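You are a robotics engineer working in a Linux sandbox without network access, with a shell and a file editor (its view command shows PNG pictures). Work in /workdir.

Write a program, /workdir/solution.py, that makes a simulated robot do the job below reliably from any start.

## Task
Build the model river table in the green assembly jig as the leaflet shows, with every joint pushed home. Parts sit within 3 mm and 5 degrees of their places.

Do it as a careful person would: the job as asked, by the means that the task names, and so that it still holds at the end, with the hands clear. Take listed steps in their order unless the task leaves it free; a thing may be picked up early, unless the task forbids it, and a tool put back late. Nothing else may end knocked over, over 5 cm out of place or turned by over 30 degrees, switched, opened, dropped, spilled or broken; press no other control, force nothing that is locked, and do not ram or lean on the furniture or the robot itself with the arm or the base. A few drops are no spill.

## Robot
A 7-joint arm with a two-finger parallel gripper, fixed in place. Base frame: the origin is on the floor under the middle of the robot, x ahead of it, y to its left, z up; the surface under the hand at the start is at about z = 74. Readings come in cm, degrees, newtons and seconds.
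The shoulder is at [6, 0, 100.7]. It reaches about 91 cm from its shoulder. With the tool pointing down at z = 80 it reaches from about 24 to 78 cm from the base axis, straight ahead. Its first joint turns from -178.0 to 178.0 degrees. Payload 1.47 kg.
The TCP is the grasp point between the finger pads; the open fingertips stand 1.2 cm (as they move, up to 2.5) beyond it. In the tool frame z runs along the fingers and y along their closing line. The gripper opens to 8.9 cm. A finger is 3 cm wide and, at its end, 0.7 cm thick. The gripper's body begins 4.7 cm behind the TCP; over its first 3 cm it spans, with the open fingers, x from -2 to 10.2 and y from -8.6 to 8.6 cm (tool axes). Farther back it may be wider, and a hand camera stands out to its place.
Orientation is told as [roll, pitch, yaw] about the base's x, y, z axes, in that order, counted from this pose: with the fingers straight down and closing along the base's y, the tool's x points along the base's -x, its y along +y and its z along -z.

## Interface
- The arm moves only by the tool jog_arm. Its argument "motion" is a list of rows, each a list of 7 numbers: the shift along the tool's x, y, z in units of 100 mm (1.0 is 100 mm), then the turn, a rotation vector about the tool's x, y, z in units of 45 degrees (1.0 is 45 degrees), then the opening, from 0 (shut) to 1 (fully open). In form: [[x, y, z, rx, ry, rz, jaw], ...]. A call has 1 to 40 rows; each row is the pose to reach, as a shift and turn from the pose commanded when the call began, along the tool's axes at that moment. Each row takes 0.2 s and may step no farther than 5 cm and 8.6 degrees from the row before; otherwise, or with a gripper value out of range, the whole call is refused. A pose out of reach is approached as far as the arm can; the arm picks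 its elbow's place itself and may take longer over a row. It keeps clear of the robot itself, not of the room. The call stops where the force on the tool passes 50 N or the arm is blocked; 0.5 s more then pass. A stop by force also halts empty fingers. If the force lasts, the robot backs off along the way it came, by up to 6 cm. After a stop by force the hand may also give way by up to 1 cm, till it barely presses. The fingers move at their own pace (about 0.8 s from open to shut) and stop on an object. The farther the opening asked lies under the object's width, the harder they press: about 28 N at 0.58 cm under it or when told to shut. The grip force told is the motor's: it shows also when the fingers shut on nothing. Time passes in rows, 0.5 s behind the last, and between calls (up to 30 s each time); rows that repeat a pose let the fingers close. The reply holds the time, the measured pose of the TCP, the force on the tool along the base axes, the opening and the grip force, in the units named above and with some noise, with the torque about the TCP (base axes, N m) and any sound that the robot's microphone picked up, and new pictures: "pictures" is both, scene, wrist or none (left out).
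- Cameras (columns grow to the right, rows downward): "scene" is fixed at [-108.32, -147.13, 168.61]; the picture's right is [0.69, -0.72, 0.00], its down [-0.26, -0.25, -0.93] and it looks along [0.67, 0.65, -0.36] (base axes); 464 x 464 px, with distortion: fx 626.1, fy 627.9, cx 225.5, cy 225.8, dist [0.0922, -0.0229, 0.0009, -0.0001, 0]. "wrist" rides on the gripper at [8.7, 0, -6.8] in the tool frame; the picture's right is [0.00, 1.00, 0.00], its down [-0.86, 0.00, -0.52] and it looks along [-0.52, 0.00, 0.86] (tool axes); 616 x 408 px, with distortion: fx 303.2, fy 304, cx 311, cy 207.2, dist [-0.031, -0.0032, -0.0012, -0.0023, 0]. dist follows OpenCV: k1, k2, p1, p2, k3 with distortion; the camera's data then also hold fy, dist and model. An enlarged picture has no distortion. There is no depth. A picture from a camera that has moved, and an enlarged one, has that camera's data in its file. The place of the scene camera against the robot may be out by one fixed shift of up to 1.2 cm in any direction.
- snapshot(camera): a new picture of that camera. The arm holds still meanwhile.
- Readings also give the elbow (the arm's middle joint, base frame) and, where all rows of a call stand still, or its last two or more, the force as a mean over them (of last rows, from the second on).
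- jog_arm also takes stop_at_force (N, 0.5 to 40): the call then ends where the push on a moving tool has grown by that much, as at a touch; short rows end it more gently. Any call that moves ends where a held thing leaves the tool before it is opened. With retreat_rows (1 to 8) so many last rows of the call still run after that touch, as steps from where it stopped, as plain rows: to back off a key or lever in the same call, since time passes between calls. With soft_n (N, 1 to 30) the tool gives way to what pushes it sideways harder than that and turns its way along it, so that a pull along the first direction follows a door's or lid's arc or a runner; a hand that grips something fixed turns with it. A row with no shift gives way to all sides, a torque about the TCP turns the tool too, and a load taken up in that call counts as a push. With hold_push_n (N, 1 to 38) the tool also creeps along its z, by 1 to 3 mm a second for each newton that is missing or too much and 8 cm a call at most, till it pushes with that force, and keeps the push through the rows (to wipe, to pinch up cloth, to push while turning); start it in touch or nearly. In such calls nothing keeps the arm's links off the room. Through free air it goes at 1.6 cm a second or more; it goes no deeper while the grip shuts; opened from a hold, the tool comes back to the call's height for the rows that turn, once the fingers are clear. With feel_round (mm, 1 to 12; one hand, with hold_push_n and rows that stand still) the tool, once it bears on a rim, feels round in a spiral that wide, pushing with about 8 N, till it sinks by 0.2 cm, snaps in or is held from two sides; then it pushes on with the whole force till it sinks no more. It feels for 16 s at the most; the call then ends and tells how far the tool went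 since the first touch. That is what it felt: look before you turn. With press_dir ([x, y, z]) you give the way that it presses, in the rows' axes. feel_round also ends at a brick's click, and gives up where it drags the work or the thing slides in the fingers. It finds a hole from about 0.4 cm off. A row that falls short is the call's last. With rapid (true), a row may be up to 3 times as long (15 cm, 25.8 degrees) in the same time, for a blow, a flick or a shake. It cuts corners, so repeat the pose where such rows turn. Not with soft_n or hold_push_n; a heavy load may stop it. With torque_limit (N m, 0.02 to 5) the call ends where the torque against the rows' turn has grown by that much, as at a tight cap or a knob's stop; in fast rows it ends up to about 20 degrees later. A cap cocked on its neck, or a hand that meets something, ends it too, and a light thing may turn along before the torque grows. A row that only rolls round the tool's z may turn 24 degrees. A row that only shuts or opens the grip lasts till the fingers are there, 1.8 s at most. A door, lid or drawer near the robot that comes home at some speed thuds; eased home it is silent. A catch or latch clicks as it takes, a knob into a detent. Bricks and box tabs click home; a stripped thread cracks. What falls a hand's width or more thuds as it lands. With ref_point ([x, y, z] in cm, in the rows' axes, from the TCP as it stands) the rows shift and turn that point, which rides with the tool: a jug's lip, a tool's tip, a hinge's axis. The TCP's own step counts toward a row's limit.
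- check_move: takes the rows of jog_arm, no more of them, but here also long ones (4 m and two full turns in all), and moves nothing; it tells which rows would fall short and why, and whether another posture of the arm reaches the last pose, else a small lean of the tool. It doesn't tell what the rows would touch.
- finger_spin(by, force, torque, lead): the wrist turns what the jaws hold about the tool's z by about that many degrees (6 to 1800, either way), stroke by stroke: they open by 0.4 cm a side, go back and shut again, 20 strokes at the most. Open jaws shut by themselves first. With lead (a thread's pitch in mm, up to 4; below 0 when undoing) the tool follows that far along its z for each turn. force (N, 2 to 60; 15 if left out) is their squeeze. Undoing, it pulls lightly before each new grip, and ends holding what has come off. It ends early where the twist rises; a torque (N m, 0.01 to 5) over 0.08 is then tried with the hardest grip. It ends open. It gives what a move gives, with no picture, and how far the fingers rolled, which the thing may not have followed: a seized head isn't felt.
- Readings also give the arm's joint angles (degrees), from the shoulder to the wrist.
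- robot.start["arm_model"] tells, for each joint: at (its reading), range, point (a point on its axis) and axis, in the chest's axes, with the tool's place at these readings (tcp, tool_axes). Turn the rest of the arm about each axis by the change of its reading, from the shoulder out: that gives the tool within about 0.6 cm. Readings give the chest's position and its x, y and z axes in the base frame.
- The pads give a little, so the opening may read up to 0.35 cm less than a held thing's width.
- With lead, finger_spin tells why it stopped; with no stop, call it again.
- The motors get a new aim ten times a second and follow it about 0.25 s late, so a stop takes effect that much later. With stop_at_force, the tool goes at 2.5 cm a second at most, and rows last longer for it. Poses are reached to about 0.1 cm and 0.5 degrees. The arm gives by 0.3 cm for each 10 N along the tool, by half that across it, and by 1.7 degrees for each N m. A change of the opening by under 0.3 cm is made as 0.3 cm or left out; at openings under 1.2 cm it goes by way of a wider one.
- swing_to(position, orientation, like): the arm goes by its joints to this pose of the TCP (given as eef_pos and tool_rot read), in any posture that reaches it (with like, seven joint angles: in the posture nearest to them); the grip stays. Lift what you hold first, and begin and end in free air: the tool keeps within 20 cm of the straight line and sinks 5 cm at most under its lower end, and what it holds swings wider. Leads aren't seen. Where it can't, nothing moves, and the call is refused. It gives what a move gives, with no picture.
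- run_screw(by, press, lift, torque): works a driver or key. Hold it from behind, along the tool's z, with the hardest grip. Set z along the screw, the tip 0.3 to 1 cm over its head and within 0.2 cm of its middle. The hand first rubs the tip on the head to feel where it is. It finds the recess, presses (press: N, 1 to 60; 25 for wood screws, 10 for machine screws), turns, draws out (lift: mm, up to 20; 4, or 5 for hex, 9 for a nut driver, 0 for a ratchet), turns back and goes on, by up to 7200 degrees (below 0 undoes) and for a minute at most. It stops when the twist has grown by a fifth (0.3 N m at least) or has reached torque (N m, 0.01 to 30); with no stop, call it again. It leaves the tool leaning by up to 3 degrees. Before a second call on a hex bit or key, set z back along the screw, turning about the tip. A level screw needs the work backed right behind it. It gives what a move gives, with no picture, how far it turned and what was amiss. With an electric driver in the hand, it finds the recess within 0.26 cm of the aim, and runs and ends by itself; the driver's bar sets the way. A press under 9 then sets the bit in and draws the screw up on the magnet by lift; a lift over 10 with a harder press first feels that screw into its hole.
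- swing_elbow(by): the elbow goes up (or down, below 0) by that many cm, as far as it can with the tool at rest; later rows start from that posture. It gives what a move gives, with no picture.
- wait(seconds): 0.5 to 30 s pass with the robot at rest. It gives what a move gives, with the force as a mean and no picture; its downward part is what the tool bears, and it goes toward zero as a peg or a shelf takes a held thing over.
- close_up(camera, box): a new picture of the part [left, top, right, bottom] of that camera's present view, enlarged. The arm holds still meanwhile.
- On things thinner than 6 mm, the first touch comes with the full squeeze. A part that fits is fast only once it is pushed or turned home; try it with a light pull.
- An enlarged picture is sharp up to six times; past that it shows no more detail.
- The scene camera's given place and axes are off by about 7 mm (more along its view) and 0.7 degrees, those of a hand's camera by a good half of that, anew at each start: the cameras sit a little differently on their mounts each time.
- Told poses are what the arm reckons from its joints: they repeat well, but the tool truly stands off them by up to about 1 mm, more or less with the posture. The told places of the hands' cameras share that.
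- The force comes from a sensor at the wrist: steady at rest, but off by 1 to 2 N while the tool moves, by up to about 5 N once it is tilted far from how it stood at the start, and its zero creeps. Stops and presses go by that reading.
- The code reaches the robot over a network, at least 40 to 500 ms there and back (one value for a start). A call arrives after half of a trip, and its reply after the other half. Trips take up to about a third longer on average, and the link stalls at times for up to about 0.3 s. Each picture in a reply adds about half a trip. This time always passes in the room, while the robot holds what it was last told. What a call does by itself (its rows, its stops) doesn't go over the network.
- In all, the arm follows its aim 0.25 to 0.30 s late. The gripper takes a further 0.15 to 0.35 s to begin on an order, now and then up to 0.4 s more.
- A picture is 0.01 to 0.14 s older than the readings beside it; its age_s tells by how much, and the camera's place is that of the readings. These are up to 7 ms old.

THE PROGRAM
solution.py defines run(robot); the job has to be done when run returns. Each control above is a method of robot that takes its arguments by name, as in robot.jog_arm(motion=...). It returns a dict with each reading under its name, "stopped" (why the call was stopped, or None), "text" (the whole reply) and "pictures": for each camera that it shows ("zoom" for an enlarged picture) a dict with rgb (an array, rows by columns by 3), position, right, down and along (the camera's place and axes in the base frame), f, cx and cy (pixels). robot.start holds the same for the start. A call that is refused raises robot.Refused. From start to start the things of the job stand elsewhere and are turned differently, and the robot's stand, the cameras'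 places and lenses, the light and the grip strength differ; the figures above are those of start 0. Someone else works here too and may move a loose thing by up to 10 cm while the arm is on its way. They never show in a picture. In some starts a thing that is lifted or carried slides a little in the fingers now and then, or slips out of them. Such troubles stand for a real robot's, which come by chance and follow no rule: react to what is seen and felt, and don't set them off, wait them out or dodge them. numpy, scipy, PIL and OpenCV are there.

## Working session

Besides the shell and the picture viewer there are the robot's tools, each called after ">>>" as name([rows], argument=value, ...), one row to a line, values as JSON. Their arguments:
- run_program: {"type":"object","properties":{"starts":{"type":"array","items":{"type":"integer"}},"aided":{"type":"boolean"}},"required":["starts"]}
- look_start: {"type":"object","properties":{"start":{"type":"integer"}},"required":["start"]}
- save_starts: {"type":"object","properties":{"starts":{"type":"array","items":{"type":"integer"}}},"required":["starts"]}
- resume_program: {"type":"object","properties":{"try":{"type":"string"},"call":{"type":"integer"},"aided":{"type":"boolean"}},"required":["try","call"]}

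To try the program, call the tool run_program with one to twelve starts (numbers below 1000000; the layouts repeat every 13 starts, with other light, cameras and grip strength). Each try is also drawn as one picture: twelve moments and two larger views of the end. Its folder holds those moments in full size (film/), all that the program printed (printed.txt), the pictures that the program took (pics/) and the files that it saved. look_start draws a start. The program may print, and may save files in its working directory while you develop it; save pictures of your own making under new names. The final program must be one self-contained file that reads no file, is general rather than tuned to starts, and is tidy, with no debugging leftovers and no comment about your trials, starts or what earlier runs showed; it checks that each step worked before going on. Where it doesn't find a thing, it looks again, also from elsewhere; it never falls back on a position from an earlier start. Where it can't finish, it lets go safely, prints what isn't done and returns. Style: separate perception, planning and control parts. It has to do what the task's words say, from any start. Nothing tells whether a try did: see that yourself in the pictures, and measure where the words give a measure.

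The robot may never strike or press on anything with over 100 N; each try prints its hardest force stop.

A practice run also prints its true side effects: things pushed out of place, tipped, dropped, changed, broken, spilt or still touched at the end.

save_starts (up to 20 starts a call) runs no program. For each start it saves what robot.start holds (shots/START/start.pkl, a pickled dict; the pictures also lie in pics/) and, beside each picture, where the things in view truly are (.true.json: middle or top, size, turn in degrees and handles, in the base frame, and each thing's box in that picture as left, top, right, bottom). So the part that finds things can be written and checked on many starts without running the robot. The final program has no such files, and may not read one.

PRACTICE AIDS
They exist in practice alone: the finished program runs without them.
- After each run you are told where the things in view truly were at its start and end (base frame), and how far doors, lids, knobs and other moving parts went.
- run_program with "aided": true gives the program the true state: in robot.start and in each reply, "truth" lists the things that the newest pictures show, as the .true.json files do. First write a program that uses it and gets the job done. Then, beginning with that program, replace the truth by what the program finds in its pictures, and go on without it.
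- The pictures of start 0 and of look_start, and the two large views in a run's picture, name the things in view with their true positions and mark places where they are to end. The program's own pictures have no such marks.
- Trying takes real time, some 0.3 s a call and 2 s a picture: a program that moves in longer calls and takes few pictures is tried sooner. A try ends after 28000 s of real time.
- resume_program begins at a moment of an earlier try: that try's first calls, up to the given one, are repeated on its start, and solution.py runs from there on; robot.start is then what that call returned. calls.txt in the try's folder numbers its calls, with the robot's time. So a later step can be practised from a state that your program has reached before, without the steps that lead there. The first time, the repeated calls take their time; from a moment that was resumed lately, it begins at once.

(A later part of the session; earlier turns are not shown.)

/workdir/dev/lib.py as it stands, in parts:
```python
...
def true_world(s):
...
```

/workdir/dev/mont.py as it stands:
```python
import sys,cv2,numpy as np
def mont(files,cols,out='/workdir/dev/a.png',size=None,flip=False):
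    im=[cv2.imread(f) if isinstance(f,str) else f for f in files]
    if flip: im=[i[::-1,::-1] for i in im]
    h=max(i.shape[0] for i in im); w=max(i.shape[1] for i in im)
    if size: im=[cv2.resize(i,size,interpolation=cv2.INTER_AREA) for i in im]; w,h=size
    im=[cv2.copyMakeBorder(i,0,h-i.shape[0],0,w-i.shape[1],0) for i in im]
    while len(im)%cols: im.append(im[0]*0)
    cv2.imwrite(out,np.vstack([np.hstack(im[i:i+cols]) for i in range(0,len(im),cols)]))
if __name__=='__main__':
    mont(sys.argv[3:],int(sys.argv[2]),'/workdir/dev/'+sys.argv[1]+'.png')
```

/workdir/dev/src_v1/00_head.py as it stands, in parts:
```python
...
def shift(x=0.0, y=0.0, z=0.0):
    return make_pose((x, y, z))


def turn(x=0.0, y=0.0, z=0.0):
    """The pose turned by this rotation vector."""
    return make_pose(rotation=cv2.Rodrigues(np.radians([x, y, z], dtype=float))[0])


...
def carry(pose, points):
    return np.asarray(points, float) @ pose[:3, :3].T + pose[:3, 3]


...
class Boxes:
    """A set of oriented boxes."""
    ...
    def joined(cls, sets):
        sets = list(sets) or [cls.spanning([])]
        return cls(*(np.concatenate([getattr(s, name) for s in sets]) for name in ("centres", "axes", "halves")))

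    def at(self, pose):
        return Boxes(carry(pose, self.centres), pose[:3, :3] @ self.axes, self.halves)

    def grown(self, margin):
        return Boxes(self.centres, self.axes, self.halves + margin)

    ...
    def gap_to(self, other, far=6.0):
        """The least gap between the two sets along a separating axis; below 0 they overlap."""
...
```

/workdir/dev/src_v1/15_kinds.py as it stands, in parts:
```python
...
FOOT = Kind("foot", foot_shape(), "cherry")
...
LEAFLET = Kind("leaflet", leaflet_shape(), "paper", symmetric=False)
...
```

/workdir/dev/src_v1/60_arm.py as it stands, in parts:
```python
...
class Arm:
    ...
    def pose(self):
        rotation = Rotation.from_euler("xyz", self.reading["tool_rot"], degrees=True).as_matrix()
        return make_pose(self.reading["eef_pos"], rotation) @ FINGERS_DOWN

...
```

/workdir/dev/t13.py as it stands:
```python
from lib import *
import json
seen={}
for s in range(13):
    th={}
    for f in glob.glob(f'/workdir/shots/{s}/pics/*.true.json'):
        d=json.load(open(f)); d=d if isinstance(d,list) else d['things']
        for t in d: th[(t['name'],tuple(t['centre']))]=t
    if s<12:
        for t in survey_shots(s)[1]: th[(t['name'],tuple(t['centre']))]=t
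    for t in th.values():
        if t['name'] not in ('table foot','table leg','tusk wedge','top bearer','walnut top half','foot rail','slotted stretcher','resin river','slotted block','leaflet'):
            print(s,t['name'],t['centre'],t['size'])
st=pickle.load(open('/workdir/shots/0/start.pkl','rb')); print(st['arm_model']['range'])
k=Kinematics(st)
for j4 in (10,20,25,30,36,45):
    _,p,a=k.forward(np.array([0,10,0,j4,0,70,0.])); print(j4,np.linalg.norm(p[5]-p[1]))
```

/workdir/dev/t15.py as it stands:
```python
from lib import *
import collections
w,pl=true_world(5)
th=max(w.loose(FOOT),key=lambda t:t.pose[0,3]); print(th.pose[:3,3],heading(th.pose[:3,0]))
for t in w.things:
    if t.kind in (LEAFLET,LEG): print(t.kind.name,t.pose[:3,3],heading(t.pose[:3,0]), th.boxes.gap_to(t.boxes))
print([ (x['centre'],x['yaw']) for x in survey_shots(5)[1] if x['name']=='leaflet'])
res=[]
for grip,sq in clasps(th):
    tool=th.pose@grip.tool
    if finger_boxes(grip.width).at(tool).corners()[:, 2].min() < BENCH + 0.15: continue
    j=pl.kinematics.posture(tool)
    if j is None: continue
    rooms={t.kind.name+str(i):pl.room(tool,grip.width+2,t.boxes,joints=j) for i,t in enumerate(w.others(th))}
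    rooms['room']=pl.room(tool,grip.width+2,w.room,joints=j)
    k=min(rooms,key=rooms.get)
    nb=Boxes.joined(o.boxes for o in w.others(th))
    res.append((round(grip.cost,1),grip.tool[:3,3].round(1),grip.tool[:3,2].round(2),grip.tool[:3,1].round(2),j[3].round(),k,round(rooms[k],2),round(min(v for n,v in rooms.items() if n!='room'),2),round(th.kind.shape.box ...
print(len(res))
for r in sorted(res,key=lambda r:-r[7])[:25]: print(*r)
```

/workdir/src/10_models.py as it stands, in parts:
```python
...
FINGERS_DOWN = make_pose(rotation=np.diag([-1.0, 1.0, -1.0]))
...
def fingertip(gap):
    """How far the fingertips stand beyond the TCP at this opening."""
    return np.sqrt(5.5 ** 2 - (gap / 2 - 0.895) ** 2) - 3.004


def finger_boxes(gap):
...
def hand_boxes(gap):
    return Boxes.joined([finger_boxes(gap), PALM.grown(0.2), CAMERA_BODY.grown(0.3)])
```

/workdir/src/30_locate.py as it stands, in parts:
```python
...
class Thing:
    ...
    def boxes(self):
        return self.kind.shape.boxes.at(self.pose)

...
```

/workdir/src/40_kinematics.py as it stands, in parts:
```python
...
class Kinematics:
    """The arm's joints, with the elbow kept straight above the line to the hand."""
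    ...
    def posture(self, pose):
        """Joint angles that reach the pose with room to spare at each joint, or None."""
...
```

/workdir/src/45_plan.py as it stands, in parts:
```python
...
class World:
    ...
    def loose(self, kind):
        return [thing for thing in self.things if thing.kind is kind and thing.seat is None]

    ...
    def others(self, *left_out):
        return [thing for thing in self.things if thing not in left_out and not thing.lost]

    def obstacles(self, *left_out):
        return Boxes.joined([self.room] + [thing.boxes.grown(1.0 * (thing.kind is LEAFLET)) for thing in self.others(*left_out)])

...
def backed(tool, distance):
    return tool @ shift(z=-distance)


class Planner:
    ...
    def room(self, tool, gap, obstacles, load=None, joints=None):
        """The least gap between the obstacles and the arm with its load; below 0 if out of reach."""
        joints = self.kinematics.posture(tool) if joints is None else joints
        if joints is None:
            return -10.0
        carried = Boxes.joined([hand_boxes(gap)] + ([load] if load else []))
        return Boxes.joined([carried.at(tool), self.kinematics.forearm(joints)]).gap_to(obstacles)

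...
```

View /workdir/dev/a.png

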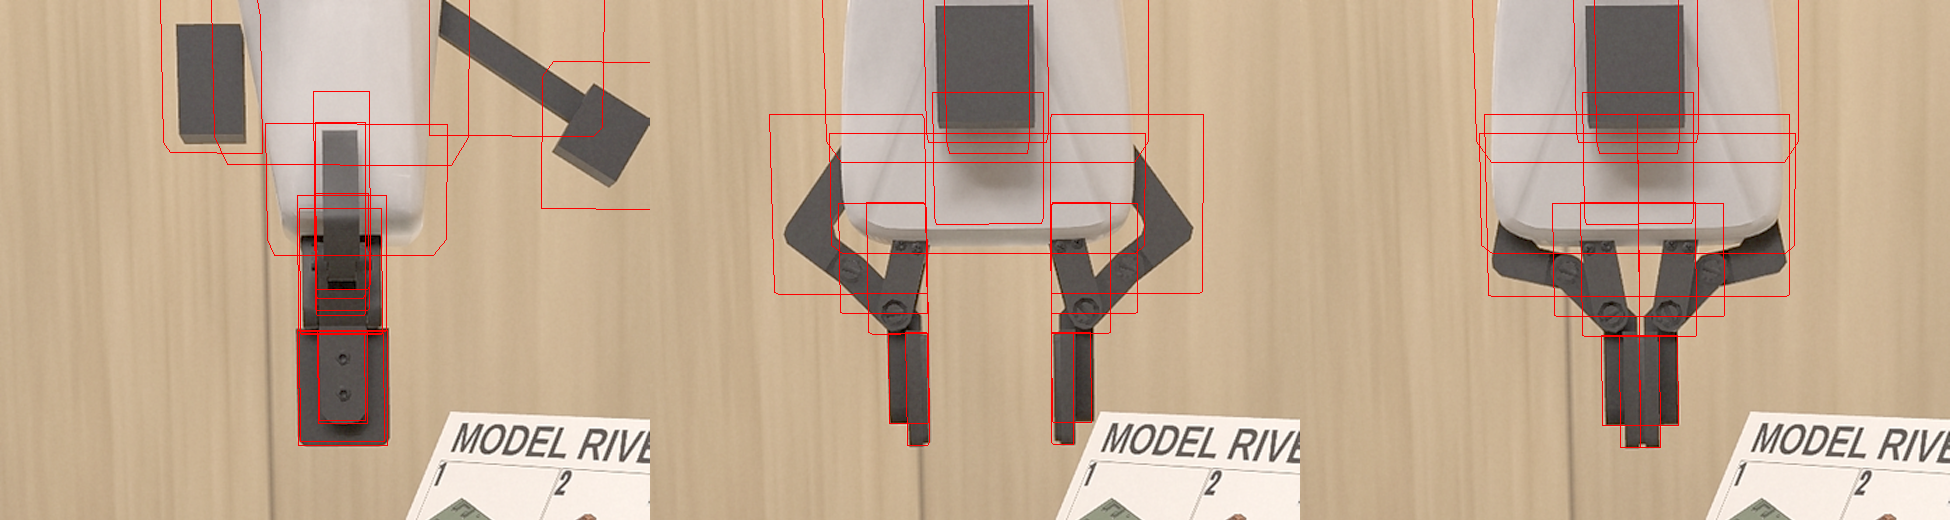

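```bash
cd /workdir; sed -i 's/thing.boxes.grown(1.0 \* (thing.kind is LEAFLET))/thing.boxes.grown(0.5 * (thing.kind is LEAFLET))/' src/45_plan.py; cd dev; (python3 t9.py 0 1 2 3 4 > /tmp/a.txt 2>&1 &  python3 t9.py 5 6 7 8 9 10 11 > /tmp/b.txt 2>&1; wait); cat /tmp/a.txt /tmp/b.txt; python3 t15.py | head -16
```

```text
0 foo:0/1.6/84 foo:0/1.6/83 foo:0/1.6/83 leg:0/1.6/91 leg:0/1.6/93 str:0/1.6/92 wed:0/1.6/98 wed:0/1.6/98 bea:0/1.6/91 bea:0/1.6/91 wal:2/1.6/97 wal:0/1.6/95 riv:0/1.6/98 2.6
1 foo:0/1.6/83 foo:0/1.6/83 foo:0/1.6/83 leg:0/1.6/92 leg:0/1.6/94 str:0/1.6/92 wed:0/1.6/98 wed:0/1.6/98 bea:0/1.6/91 bea:0/1.6/94 wal:0/1.6/98 wal:0/1.6/93 riv:0/1.6/98 2.2
2 foo:0/1.6/83 foo:0/0.5/83 foo:0/1.6/83 leg:0/1.6/91 leg:0/1.6/91 str:0/1.6/92 wed:0/1.6/98 wed:0/1.6/97 bea:0/1.6/91 bea:0/1.6/91 wal:0/1.6/98 wal:0/1.6/93 riv:0/1.6/98 2.1
  fetch bearer 3.1 open 4.0 tool [-0.467 -0.     3.225] dir [ 0.53   0.    -0.848] close [-0.  1.  0.] spot [65.99  0.  ] route 83 0.5 0.1
  fetch walnut half 5.1 open 6.5 tool [ 6.344 -0.325  3.029] dir [-0.53  -0.    -0.848] close [-0.  1.  0.] spot [34.191 25.685] route None 0.5 1.0
3 foo:0/1.6/85 foo:1/0.5/83 foo:0/1.6/83 leg:0/1.6/91 leg:0/1.6/94 str:0/1.6/92 wed:0/1.6/98 wed:1.6/1.6/98 bea:0/1.6/91 bea:0/1.6/91 wal:0/1.6/98 wal:0/1.6/93 riv:0/1.6/98 4.3
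  fetch foot 0.8 open 4.0 tool [0.071 0.    3.449] dir [ 0.208 -0.    -0.978] close [-0. -1.  0.] spot [56.  17.5] route 82 0.5 0.1
  fetch bearer 6.1 open 7.2 tool [0.002 0.001 3.181] dir [-0.303 -0.22  -0.927] close [-0.588  0.809  0.   ] spot [66.  5.] route 83 0.7 0.1
  fetch walnut half 4.1 open 6.8 tool [ 3.15  -0.286  3.039] dir [-0.53  -0.    -0.848] close [-0.  1.  0.] spot [31.768 54.391] route 84 0.3 0.1
4 foo:0/1.6/83 foo:0/1.6/83 foo:0/1.0/84 leg:0/1.6/91 leg:0/1.6/91 str:0/1.6/92 wed:0/1.6/97 wed:1.6/1.6/98 bea:3/1.6/94 bea:0/1.6/91 wal:0/1.6/98 wal:0/1.6/98 riv:0/1.6/98 4.3
5 foo:0/1.6/83 foo:NONE foo:0/0.5/82 leg:0/1.6/91 leg:1.6/1.6/97 str:0/1.6/92 wed:1.6/1.6/97 wed:3/1.6/97 bea:0/1.6/91 bea:0/1.6/91 wal:2/1.6/98 wal:0/1.6/94 riv:0/1.6/99 5.0
6 foo:0/1.6/83 foo:0/1.6/83 foo:0/1.6/83 leg:0/1.6/92 leg:0/1.6/93 str:0/1.6/92 wed:0/1.6/98 wed:0/1.6/97 bea:0/1.6/91 bea:0/1.6/91 wal:2/1.6/98 wal:0/1.6/93 riv:0/1.6/98 2.4
7 foo:0/1.6/81 foo:0/1.6/83 foo:0/1.6/83 leg:0/1.6/92 leg:0/1.6/94 str:0/1.6/92 wed:0/1.6/98 wed:0/1.6/100 bea:0/1.6/91 bea:0/1.6/95 wal:0/1.0/98 wal:0/1.6/93 riv:0/1.6/98 2.3
8 foo:0/1.6/81 foo:0/1.6/83 foo:0/1.6/84 leg:0/1.6/92 leg:0/1.6/93 str:0/1.6/92 wed:0/1.6/98 wed:0/1.6/97 bea:0/1.6/91 bea:0/1.6/93 wal:0/0.5/98 wal:2/1.6/92 riv:0/1.6/99 2.5
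9 foo:0/1.6/83 foo:0/1.6/83 foo:0/1.0/83 leg:0/1.6/92 leg:0/1.6/94 str:0/1.6/92 wed:0/1.6/98 wed:0/1.6/98 bea:0/1.6/91 bea:0/1.6/91 wal:0/1.6/98 wal:0/1.6/93 riv:0/1.6/99 2.3
  fetch bearer 8.2 open 7.0 tool [-1.758  0.539  3.181] dir [-0.541 -0.393 -0.743] close [-0.588  0.809  0.   ] spot [63.5  2.5] route 83 1.0 0.1
  fetch bearer 2.5 open 4.0 tool [-0.002  0.     3.181] dir [ 0.375 -0.    -0.927] close [0. 1. 0.] spot [63.5  2.5] route 86 0.5 0.2
10 foo:0/1.6/83 foo:0/1.6/83 foo:0/1.6/83 leg:0/1.6/91 leg:0/1.6/91 str:0/1.6/92 wed:0/1.6/97 wed:0/1.6/98 bea:0/1.6/91 bea:0/1.6/91 wal:2/1.6/98 wal:0/1.6/94 riv:0/1.6/99 4.1
11 foo:0/1.6/84 foo:0/1.6/83 foo:0/1.6/84 leg:0/1.6/91 leg:0/1.6/93 str:0/1.6/92 wed:0/1.6/98 wed:0/1.6/98 bea:0/1.6/91 bea:0/1.6/94 wal:0/1.6/98 wal:0/1.6/93 riv:0/1.6/98 2.2
[84.8 34.9 74. ] 147.34199612881673
leaflet [60.6   51.462 74.   ] -36.73328066839406 2.2229790314465063
leg [69.2 27.2 74.8] 44.293679998761434 6.0
leg [72.7 23.6 74.8] 44.293679998761434 6.0
[([66.2, 58.8, 87.3], -38.0)]
140
12.7 [2.2 0.9 4.3] [-0.29 -0.5  -0.82] [ 0.57 -0.78  0.28] 40.0 leg12 0.16 0.16 2.36
11.7 [2.2 0.9 4.1] [-0.29 -0.5  -0.82] [ 0.57 -0.78  0.28] 40.0 leg11 0.09 0.09 2.36
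10.7 [2.2 0.9 3.8] [-0.29 -0.5  -0.82] [ 0.57 -0.78  0.28] 39.0 leg11 -0.06 -0.06 2.36
12.7 [2.2 0.9 4.3] [-0.29 -0.5  -0.82] [-0.57  0.78 -0.28] 40.0 leg11 -0.09 -0.09 2.36
11.7 [2.2 0.9 4.1] [-0.29 -0.5  -0.82] [-0.57  0.78 -0.28] 40.0 leg11 -0.15 -0.15 2.36
10.7 [2.2 0.9 3.8] [-0.29 -0.5  -0.82] [-0.57  0.78 -0.28] 39.0 leg11 -0.24 -0.24 2.36
10.9 [3.  0.9 4.3] [-0.61 -0.34 -0.71] [-0.2   0.94 -0.28] 43.0 leaflet1 -0.46 -0.46 2.09
10.9 [3.  0.9 4.3] [-0.61 -0.34 -0.71] [ 0.2  -0.94  0.28] 43.0 leaflet1 -0.46 -0.46 2.09
9.9 [3.  0.9 4. ] [-0.61 -0.34 -0.71] [-0.2   0.94 -0.28] 42.0 leaflet1 -0.53 -0.53 2.09
9.9 [3.  0.9 4. ] [-0.61 -0.34 -0.71] [ 0.2  -0.94  0.28] 42.0 leaflet1 -0.53 -0.53 2.09
```

```bash
cd /workdir/dev; python3 t13.py | tail -7; cat > t17.py <<'E'
from lib import *
w,pl=true_world(5); k=pl.kinematics
print(k.wrist,k.stretch)
th=max(w.loose(FOOT),key=lambda t:t.pose[0,3])
Kinematics.STRAIGHTEST_ELBOW=20
for x in (4.4,2.2,0):
  for skew in (24,36,48):
    for lean in (32,42,50,58):
      for half in (0,180):
        att=th.pose@shift(x,0,1.6)@turn(z=skew)@turn(y=lean)@turn(z=half)
        tool=att@FINGERS_DOWN@shift(z=-1.5)
        j=k.posture(tool)
        if j is None: continue
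        g=(2.6+3.1*np.sin(np.radians(skew)))/np.cos(np.radians(skew))+0.6
        rooms={t.kind.name+str(i):pl.room(tool,g,t.boxes,joints=j) for i,t in enumerate(w.others(th))}
        rooms['room']=pl.room(tool,g,w.room,joints=j)
        print(x,skew,lean,half,j.round(),[(n,round(v,1)) for n,v in sorted(rooms.items(),key=lambda a:a[1])[:3]])
E
python3 t17.py | sed 's/np.float64//g'
```

```text
[[-175.0, 175.0], [-116.0, 118.0], [-175.0, 175.0], [-3.0, 181.0], [-175.0, 175.0], [-95.0, 178.0], [-175.0, 175.0]]
10 64.46941781460659
20 64.85754441149372
25 64.86780957718145
30 64.75543666277427
36 64.45903102511666
45 63.68586138351714
[  3.165  -6.919 -24.68 ] 64.87750675971711
4.4 24 42 0 [ 31.  79.   0.  37. -44.  38.  69.] [('leaflet1', (-3.4)), ('room', (-0.0)), ('leg11', (0.1))]
4.4 24 42 180 [  31.   79.    0.   37.  -44.   38. -111.] [('leaflet1', (-3.4)), ('room', (-0.5)), ('leg11', (0.1))]
4.4 24 50 0 [ 31.  75.   0.  45. -63.  34.  87.] [('leaflet1', (-3.5)), ('room', (-0.1)), ('leg11', (-0.1))]
4.4 24 50 180 [ 31.  75.   0.  45. -63.  34. -93.] [('leaflet1', (-3.5)), ('room', (-2.4)), ('leg11', (-0.1))]
4.4 24 58 0 [ 32.  75.   0.  49. -81.  34. 104.] [('leaflet1', (-3.6)), ('room', (-0.1)), ('leg11', (-0.1))]
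4.4 24 58 180 [ 32.  75.   0.  49. -81.  34. -76.] [('room', (-4.2)), ('leaflet1', (-3.6)), ('leg11', (-0.1))]
4.4 36 42 0 [ 28.  73.   0.  50. -43.  24.  60.] [('leaflet1', (-2.5)), ('leg11', (0.1)), ('room', (0.1))]
4.4 36 42 180 [  28.   73.    0.   50.  -43.   24. -120.] [('leaflet1', (-2.5)), ('room', (-0.5)), ('leg11', (0.1))]
4.4 36 50 0 [ 27.  71.   0.  54. -68.  20.  83.] [('leaflet1', (-2.3)), ('leg11', (-0.4)), ('room', (0.1))]
4.4 36 50 180 [ 27.  71.   0.  54. -68.  20. -97.] [('room', (-2.4)), ('leaflet1', (-2.3)), ('leg11', (-0.4))]
4.4 36 58 0 [ 28.  71.   0.  55. -94.  21. 108.] [('leaflet1', (-2.4)), ('leg11', (-0.4)), ('room', (-0.0))]
4.4 36 58 180 [ 28.  71.   0.  55. -94.  21. -72.] [('room', (-4.2)), ('leaflet1', (-2.4)), ('leg11', (-0.4))]
4.4 48 32 0 [ 27.  76.   0.  40. -12.  32.  20.] [('leaflet1', (-1.7)), ('leg11', (-0.7)), ('room', (0.7))]
4.4 48 32 180 [  27.   76.    0.   40.  -12.   32. -160.] [('leaflet1', (-1.7)), ('leg11', (-0.7)), ('room', (0.7))]
4.4 48 42 0 [ 26.  71.   0.  56. -32.  14.  39.] [('leaflet1', (-1.9)), ('leg11', (-1.6)), ('leg12', (-0.2))]
4.4 48 42 180 [  26.   71.    0.   56.  -32.   14. -141.] [('leaflet1', (-1.9)), ('leg11', (-1.6)), ('room', (-0.5))]
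4.4 48 50 0 [ 24.  71.   0.  56. -66.   7.  71.] [('leaflet1', (-2.0)), ('leg11', (-1.6)), ('leg12', (-0.7))]
4.4 48 50 180 [  24.   71.    0.   56.  -66.    7. -109.] [('room', (-2.4)), ('leaflet1', (-2.0)), ('leg11', (-1.6))]
4.4 48 58 0 [  24.   72.    0.   52. -106.    7.  111.] [('leaflet1', (-2.1)), ('leg11', (-1.6)), ('leg12', (-0.7))]
4.4 48 58 180 [  24.   72.    0.   52. -106.    7.  -69.] [('room', (-4.2)), ('leaflet1', (-2.1)), ('leg11', (-1.6))]
2.2 24 50 0 [ 30.  80.   0.  37. -58.  34.  81.] [('leaflet1', (-3.4)), ('room', (-0.1)), ('leg11', (0.3))]
2.2 24 50 180 [ 30.  80.   0.  37. -58.  34. -99.] [('leaflet1', (-3.4)), ('room', (-2.4)), ('leg11', (0.3))]
2.2 24 58 0 [ 30.  79.   0.  42. -78.  33.  99.] [('leaflet1', (-3.7)), ('room', (-0.1)), ('leg11', (-0.1))]
2.2 24 58 180 [ 30.  79.   0.  42. -78.  33. -81.] [('room', (-4.2)), ('leaflet1', (-3.7)), ('leg11', (-0.1))]
2.2 36 42 0 [ 27.  77.   0.  42. -38.  26.  53.] [('leaflet1', (-2.6)), ('leg11', (-1.0)), ('leg12', (0.1))]
2.2 36 42 180 [  27.   77.    0.   42.  -38.   26. -127.] [('leaflet1', (-2.6)), ('leg11', (-1.0)), ('room', (-0.5))]
2.2 36 50 0 [ 26.  75.   0.  48. -63.  19.  76.] [('leaflet1', (-2.5)), ('leg11', (-1.0)), ('leg12', (0.0))]
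2.2 36 50 180 [  26.   75.    0.   48.  -63.   19. -104.] [('leaflet1', (-2.5)), ('room', (-2.4)), ('leg11', (-1.0))]
2.2 36 58 0 [ 26.  75.   0.  49. -89.  19. 102.] [('leaflet1', (-2.5)), ('leg11', (-1.2)), ('room', (-0.0))]
2.2 36 58 180 [ 26.  75.   0.  49. -89.  19. -78.] [('room', (-4.2)), ('leaflet1', (-2.5)), ('leg11', (-1.2))]
2.2 48 42 0 [ 25.  74.   0.  50. -25.  16.  31.] [('leg11', (-1.9)), ('leaflet1', (-1.1)), ('room', (0.5))]
2.2 48 42 180 [  25.   74.    0.   50.  -25.   16. -149.] [('leg11', (-1.9)), ('slotted block9', (-1.3)), ('leaflet1', (-1.1))]
2.2 48 50 0 [ 23.  74.   0.  52. -56.   7.  60.] [('leg11', (-3.3)), ('leaflet1', (-0.8)), ('leg12', (0.2))]
2.2 48 50 180 [  23.   74.    0.   52.  -56.    7. -120.] [('leg11', (-3.3)), ('room', (-2.4)), ('slotted block9', (-1.3))]
2.2 48 58 0 [ 22.  76.   0.  47. -97.   5. 101.] [('leg11', (-3.3)), ('leaflet1', (-0.7)), ('leg12', (-0.2))]
2.2 48 58 180 [ 22.  76.   0.  47. -97.   5. -79.] [('room', (-4.2)), ('leg11', (-3.3)), ('slotted block9', (-1.3))]
0 24 58 0 [ 29.  84.   0.  33. -72.  33.  91.] [('leaflet1', (-2.5)), ('leg11', (-0.2)), ('room', (-0.1))]
0 24 58 180 [ 29.  84.   0.  33. -72.  33. -89.] [('room', (-4.2)), ('leaflet1', (-2.5)), ('leg11', (-0.2))]
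0 36 42 0 [ 26.  86.   0.  27. -30.  31.  44.] [('leaflet1', (-1.5)), ('leg11', (-1.4)), ('room', (0.1))]
0 36 42 180 [  26.   86.    0.   27.  -30.   31. -136.] [('leaflet1', (-1.5)), ('leg11', (-1.4)), ('room', (-0.5))]
0 36 50 0 [ 25.  79.   0.  41. -55.  20.  68.] [('leg11', (-2.2)), ('leaflet1', (-1.8)), ('room', (0.1))]
0 36 50 180 [  25.   79.    0.   41.  -55.   20. -112.] [('room', (-2.4)), ('leg11', (-2.2)), ('leaflet1', (-1.8))]
0 36 58 0 [ 24.  79.   0.  43. -83.  18.  94.] [('leg11', (-2.2)), ('leaflet1', (-2.2)), ('leg12', (-0.2))]
0 36 58 180 [ 24.  79.   0.  43. -83.  18. -86.] [('room', (-4.2)), ('leg11', (-2.2)), ('leaflet1', (-2.2))]
0 48 42 0 [ 24.  80.   0.  41. -18.  19.  24.] [('leg11', (-1.4)), ('leaflet1', (-1.2)), ('leg12', (-0.5))]
0 48 42 180 [  24.   80.    0.   41.  -18.   19. -156.] [('slotted block9', (-1.8)), ('leg11', (-1.4)), ('leaflet1', (-1.2))]
0 48 50 0 [ 22.  78.   0.  47. -44.   7.  48.] [('leg11', (-3.0)), ('leaflet1', (-1.0)), ('leg12', (-0.5))]
0 48 50 180 [  22.   78.    0.   47.  -44.    7. -132.] [('leg11', (-3.0)), ('slotted block9', (-2.8)), ('room', (-2.4))]
0 48 58 0 [ 20.  80.   0.  41. -84.   4.  86.] [('leg11', (-4.1)), ('leaflet1', (-0.9)), ('leg12', (-0.5))]
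0 48 58 180 [ 20.  80.   0.  41. -84.   4. -94.] [('room', (-4.2)), ('leg11', (-4.1)), ('slotted block9', (-2.2))]
```

```bash
cd /workdir/dev; cat > t17.py <<'E'
from lib import *
from scipy.optimize import differential_evolution
w,pl=true_world(5); k=pl.kinematics
th=max(w.loose(FOOT),key=lambda t:t.pose[0,3])
Kinematics.STRAIGHTEST_ELBOW=33
obs=Boxes.joined(t.boxes.grown(0.5*(t.kind is LEAFLET)) for t in w.others(th))
def ev(p,half,show=False):
    x,skew,roll,lean,depth=p
    attitude = turn(z=skew)@turn(z=half) @ turn(x=roll) @ turn(y=lean)
    corners = carry(attitude, [[(x_, y * 1.3, 0) for x_ in (-1.55, 1.55)] for y in (-1, 1)])
    contact = carry(attitude, (np.clip(lean / 20, -1, 1), 0, 0))
    top=2.6 if abs(x)<3.6 else 2.2
    tip=np.r_[x-contact[0],-contact[1],top-depth-corners[...,2].min(1).max()]
    tool=th.pose@shift(*tip)@attitude@FINGERS_DOWN@shift(z=-fingertip(2.6))
    if finger_boxes(2.6).at(tool).corners()[:,2].min()<74.15: return 8
    j=k.posture(tool)
    if j is None: return 10+np.linalg.norm(carry(tool,(0,0,-24.7))-k.shoulder)/100
    free=[g for g in np.arange(2.6,8.9,0.3) if hand_boxes(g).at(tool).gap_to(th.boxes)>0.05]
    if not free: return 7
    g=free[0]+0.6
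    r=min(pl.room(backed(tool,b),g,obs,joints=j) for b in (0,1.5,3,6))
    r=min(r,pl.room(tool,g,w.room,joints=j)*5)
    if show: print(np.round(p,1),half,g,j.round(),r)
    return -r
for mr in (16,30):
  for half in (0,180):
    r=differential_evolution(ev,[(-4.4,4.4),(-45,45),(-mr,mr),(-55,55),(0.75,1.9)],args=(half,),maxiter=40,popsize=12,seed=1,polish=False)
    ev(r.x,half,True)
E
time python3 t17.py | sed 's/np.float64//g'
```

```text
[  0.8  32.3 -14.3  34.6   0.8] 0 5.599999999999998 [24. 79.  0. 36. -7. 28. 34.] 0.12935188261373654
[  0.3  31.6  13.1 -35.6   0.8] 180 5.299999999999999 [  25.   81.    0.   33.  -10.   29. -143.] 0.3317617589081734
[  2.3  11.5 -18.3  30.2   0.8] 0 4.3999999999999995 [ 27.  80.   0.  33. -19.  36.  66.] 0.07083628470306769
[  0.2  30.9  13.3 -35.9   0.8] 180 5.299999999999999 [  25.   81.    0.   33.  -11.   29. -142.] 0.26131352357815185
real	0m39.998s
user	0m39.904s
sys	0m0.124s
```

```bash
cd /workdir; grep -n "shut\|hold\|down\|fitted" runs/012_start11/printed.txt | cut -c1-210 | head -70; cat runs/012_start11/calls.txt | sed -n 60,75p | cut -c1-200
```

```text
5:shut 2.6 27.9 [-0.4 -0.2  0.1]
6:hold [-0.01  0.02 -0.01  0.   -0.02  0.23] 0.81 0.7 [-0.    0.02 -0.01  0.01 -0.02  0.23] 0.81 0.69 
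7:hold [ 0.   -0.    0.    0.01  0.02  0.03] 0.86 0.82 [ 0.   -0.   -0.    0.03  0.05  0.03] 0.87 0.82 
9:down [-0.07  0.01 -0.03  0.06  0.01 -0.05] [-0.8 -0.7  3.6] [0.02, 0.05, 0.01] 2.6 []
13:hold [ 0.01  0.   -0.02  0.01 -0.1  -0.14] 0.84 0.76 [ 0.01  0.   -0.03  0.02 -0.18 -0.14] 0.84 0.77 
14:fitted foot [-0.01 -0.04 -0.06 -0.08  0.45  0.2 ] 0.83 0.71
18:shut 2.6 28.0 [-0.5  0.2 -0.1]
19:hold [-0.02 -0.   -0.02 -0.    0.02  0.2 ] 0.8 0.58 [-0.02 -0.   -0.02 -0.    0.05  0.21] 0.8 0.57 
20:hold [ 0.05 -0.    0.16 -0.01  0.13 -0.1 ] 0.81 0.76 [ 0.01 -0.    0.21 -0.02  0.04 -0.12] 0.84 0.8 
22:down [-0.07 -0.04  0.04 -0.15  0.12  0.02] [-0.6  0.2  0.1] [-0.01, -0.1, -0.01] 2.6 ["stopped in row 6: the force on the tool changed by as much as was asked; the commanded pose now lies on the row's line, 
26:hold [-0.02  0.    0.02 -0.02 -0.06  0.  ] 0.84 0.83 [-0.03  0.    0.04 -0.04 -0.19 -0.  ] 0.83 0.81 
27:fitted foot [ 0.03 -0.03 -0.01  0.08 -0.11  0.06] 0.88 0.76
31:shut 1.61 27.7 [-0.7  0.1  0.1]
32:hold [ 0.    0.   -0.01  0.01 -0.    0.11] 0.95 0.94 [ 0.01  0.   -0.07  0.02 -0.44  0.15] 0.95 0.92 
33:hold [ 0.   -0.01 -0.01  0.01 -0.04 -0.06] 0.75 0.56 [ 0.03 -0.01 -0.09  0.   -1.29 -0.03] 0.88 0.64 SLID
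35:down [ 0.03  0.06  0.19 -0.01 -0.33 -0.2 ] [-0.7  0.4  1.2] [-0.27, -0.11, -0.02] 1.61 ["stopped in row 14: the force on the tool changed by as much as was asked; the commanded pose now lies on the row's lin
39:hold [ 0.02  0.   -0.02 -0.   -0.04  0.01] 0.74 0.54 [ 0.04  0.   -0.12 -0.01 -0.64 -0.02] 0.93 0.85 SLID
40:fitted foot rail [ 0.01 -0.05 -0.08 -0.54  0.02 -0.11] 0.97 0.45
44:shut 5.61 27.5 [-0.5  0.4 -0.3]
45:hold [-0.02  0.01  0.02  0.02 -0.11  0.06] 0.74 0.62 [-0.02  0.01  0.03  0.03 -0.16  0.07] 0.74 0.6 
46:hold [ 0.01  0.01  0.01 -0.01  0.03  0.07] 0.71 0.58 [-0.    0.01  0.01 -0.01  0.06  0.06] 0.71 0.55 
48:down [ 0.06  0.01  0.01  0.14 -0.   -0.33] [-1.4  0.4  3.3] [-0.01, 0.02, -0.01] 5.61 []
52:hold [-0.04  0.02 -0.03 -0.73 -0.04  0.49] 0.66 0.53 [ 0.   -0.01 -0.07 -1.02 -0.22  0.27] 0.76 0.68 SLID
53:fitted leg [-0.02  0.04 -0.02 -0.15  0.12 -0.01] 0.63 0.47
57:shut 5.61 28.0 [-0.4  0.4  0. ]
58:hold [-0.01 -0.02  0.01 -0.04 -0.01  0.26] 0.72 0.63 [-0.01 -0.02  0.01 -0.05  0.01  0.27] 0.72 0.61 
59:hold [ 0.15 -0.03  0.04 -0.03  0.14 -0.22] 0.48 0.29 [-0.02 -0.01  0.58  0.19 -0.11 -0.08] 0.69 0.51 SLID
61:down [-0.02 -0.06  0.    0.02 -0.2   0.08] [-1.4  0.1  4.2] [-0.06, 0.02, -0.02] 5.61 []
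65:hold [-0.15 -0.04 -0.04  0.66 -0.19 -0.27] 0.41 0.2 [ 0.01  0.04 -0.34  1.34 -0.62  0.02] 0.75 0.6 SLID
66:fitted leg [-0.03  0.06  0.03  0.09 -0.07 -0.07] 0.7 0.51
70:shut 2.4 27.3 [-0.3  0.2 -0.2]
71:hold [-0.02 -0.02 -0.    0.02  0.03 -0.02] 0.96 0.79 [-0.02 -0.01 -0.01  0.05  0.23 -0.01] 0.95 0.64 
72:hold [-0.   -0.   -0.01  0.01  0.01  0.06] 0.88 0.79 [ 0.   -0.   -0.02  0.01  0.08  0.06] 0.87 0.65 
74:down [ 0.02  0.02  0.05  0.06  0.02 -0.06] [-0.3  0.   0. ] [0.04, -0.04, -0.01] 2.4 ["stopped in row 39: the force on the tool changed by as much as was asked; the commanded pose now lies on the row's line,
78:hold [ 0.01  0.   -0.01  0.03 -0.    0.01] 0.95 0.71 [ 0.01  0.   -0.02  0.08 -0.01  0.01] 0.95 0.65 
79:fitted stretcher [-0.11  0.02 -0.04 -1.27 -0.07  0.11] 0.91 0.55
83:shut 0.68 27.5 [-0.2  0.  -0.6]
84:hold [-0.    0.02  0.   -0.06 -0.01 -0.03] 0.88 0.85 [-0.06  0.02  0.07 -0.06 -0.09 -0.03] 0.87 0.72 
85:hold [-0.   -0.01  0.    0.02 -0.01  0.  ] 0.78 0.65 [-0.07 -0.01  0.08  0.03 -0.17 -0.01] 0.82 0.59 
87:down [ 0.06 -0.03  0.33 -0.07  0.03  0.15] [-0.4 -0.3  0.1] [0.14, -0.05, -0.04] 0.68 ["stopped in row 19: the force on the tool changed by as much as was asked; the commanded pose now lies on the row's line
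89:down [ 0.01 -0.07 -0.31  0.13 -0.17  0.67] [-0.4 -2.7  5.5] [-0.15, -0.01, 0.01] 0.68 []
93:hold [-0.01 -0.   -0.01  0.   -0.01  0.  ] 0.5 0.66 [ 0.11  0.    0.02 -0.   -2.38  0.01] 0.9 0.82 SLID
94:fitted wedge [-0.09  0.14 -0.32  0.53  0.89 -0.2 ] 0.5 0.34
98:shut 0.73 27.8 [-0.3  0.2 -0.2]
99:hold [-0.   -0.01  0.    0.02 -0.01  0.01] 0.73 0.68 [-0.07 -0.01  0.08  0.03 -0.2   0.  ] 0.83 0.72 SLID
100:hold [-0.    0.01 -0.   -0.02  0.   -0.01] 0.95 0.88 [-0.06  0.01  0.03 -0.03  0.4  -0.  ] 0.95 0.73 
102:down [ 0.16  0.06 -0.06 -0.01 -0.32 -0.25] [-0.9 -2.8  3.7] [-0.29, -0.01, -0.02] 0.68 []
106:hold [ 0.  0.  0.  0.  0. -0.] 0.37 0.58 [ 0.08  0.    0.09  0.    0.21 -0.  ] 0.89 0.8 SLID
107:fitted wedge [-0.09  0.01 -0.31 -0.46 -0.48  0.12] 0.45 0.27
111:shut 2.6 27.6 [-0.2  0.1 -0.2]
112:hold [-0.03  0.03 -0.01  0.    0.02  0.16] 0.63 0.54 [-0.03  0.03 -0.02  0.01  0.05  0.16] 0.64 0.54 
113:hold [0.01 0.01 0.   0.   0.03 0.04] 0.63 0.5 [0.01 0.01 0.   0.01 0.07 0.03] 0.63 0.5 
115:down [-0.06 -0.01 -0.02 -0.1  -0.17 -0.06] [-1.4  0.2  3.8] [0.0, 0.02, -0.02] 2.6 []
119:hold [ 0.06  0.02 -0.   -0.02 -0.12 -0.11] 0.43 0.2 [ 0.07  0.01 -0.05  0.01 -2.03  0.04] 0.66 0.52 SLID
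120:fitted bearer [-0.05  0.11 -0.05 -0.06  1.1  -0.01] 0.82 0.7
124:shut 2.6 27.9 [-0.4 -0.1  0. ]
125:hold [ 0.01 -0.04  0.   -0.05  0.02  0.34] 0.68 0.6 [ 0.01 -0.05 -0.   -0.11  0.06  0.35] 0.69 0.61 
126:hold [ 0.   -0.   -0.   -0.05 -0.04 -0.06] 0.65 0.54 [ 0.   -0.    0.   -0.09 -0.07 -0.06] 0.65 0.54 
128:down [-0.03 -0.01 -0.01  0.19 -0.01 -0.11] [-1.2 -0.2  3.7] [0.02, 0.1, -0.04] 2.6 []
132:hold [ 0.07  0.01 -0.01  0.01 -0.07 -0.4 ] 0.43 0.21 [ 0.08 -0.01 -0.06 -0.08 -2.3  -0.1 ] 0.66 0.51 SLID
133:fitted bearer [-0.05  0.12  0.01  0.03 -0.97  0.24] 0.81 0.75
137:shut 4.95 27.6 [-0.1  0.1 -0.3]
138:hold [ 0.01  0.04  0.    0.03 -0.03  0.21] 0.94 0.78 [ 0.01  0.04 -0.    0.1  -0.09  0.2 ] 0.93 0.67 
139:hold [-0.   -0.    0.   -0.04  0.08  0.09] 0.93 0.81 [-0.   -0.    0.01 -0.08  0.34  0.13] 0.92 0.71 
141:down [ 0.02  0.05 -0.06 -0.23  0.02  0.05] [ 0.5 -0.1  2.2] [-0.02, 0.06, -0.02] 4.95 []
145:hold [-0.02 -0.02 -0.04 -0.01  0.08  0.5 ] 0.59 0.45 [-0.09 -0.01 -0.11 -0.16  1.19  0.85] 0.72 0.44 SLID
146:fitted walnut half [ 0.05  0.45 -0.24 10.05  2.6  -1.39] 0.31 0.12
150:shut 4.95 27.8 [-0.2 -0.8  0.2]
151:hold [-0.    0.02 -0.03  0.05  0.    0.25] 0.93 0.87 [-0.    0.03 -0.06  0.01 -0.34  0.16] 0.92 0.79 
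152:hold [-0.01  0.01 -0.01 -0.04  0.07  0.12] 0.86 0.61 [-0.   -0.    0.01 -0.13  0.34  0.18] 0.85 0.72 
60 88.6 s swing_to
61 89.8 s jog_arm
62 89.8 s close_up
63 89.9 s close_up
64 90.0 s close_up
65 90.1 s close_up
66 96.2 s jog_arm
67 99.6 s jog_arm
68 100.6 s swing_to
69 101.8 s jog_arm
70 102.0 s close_up
71 102.0 s close_up
72 103.7 s jog_arm
73 104.7 s jog_arm
74 105.9 s jog_arm
75 106.7 s swing_to
```

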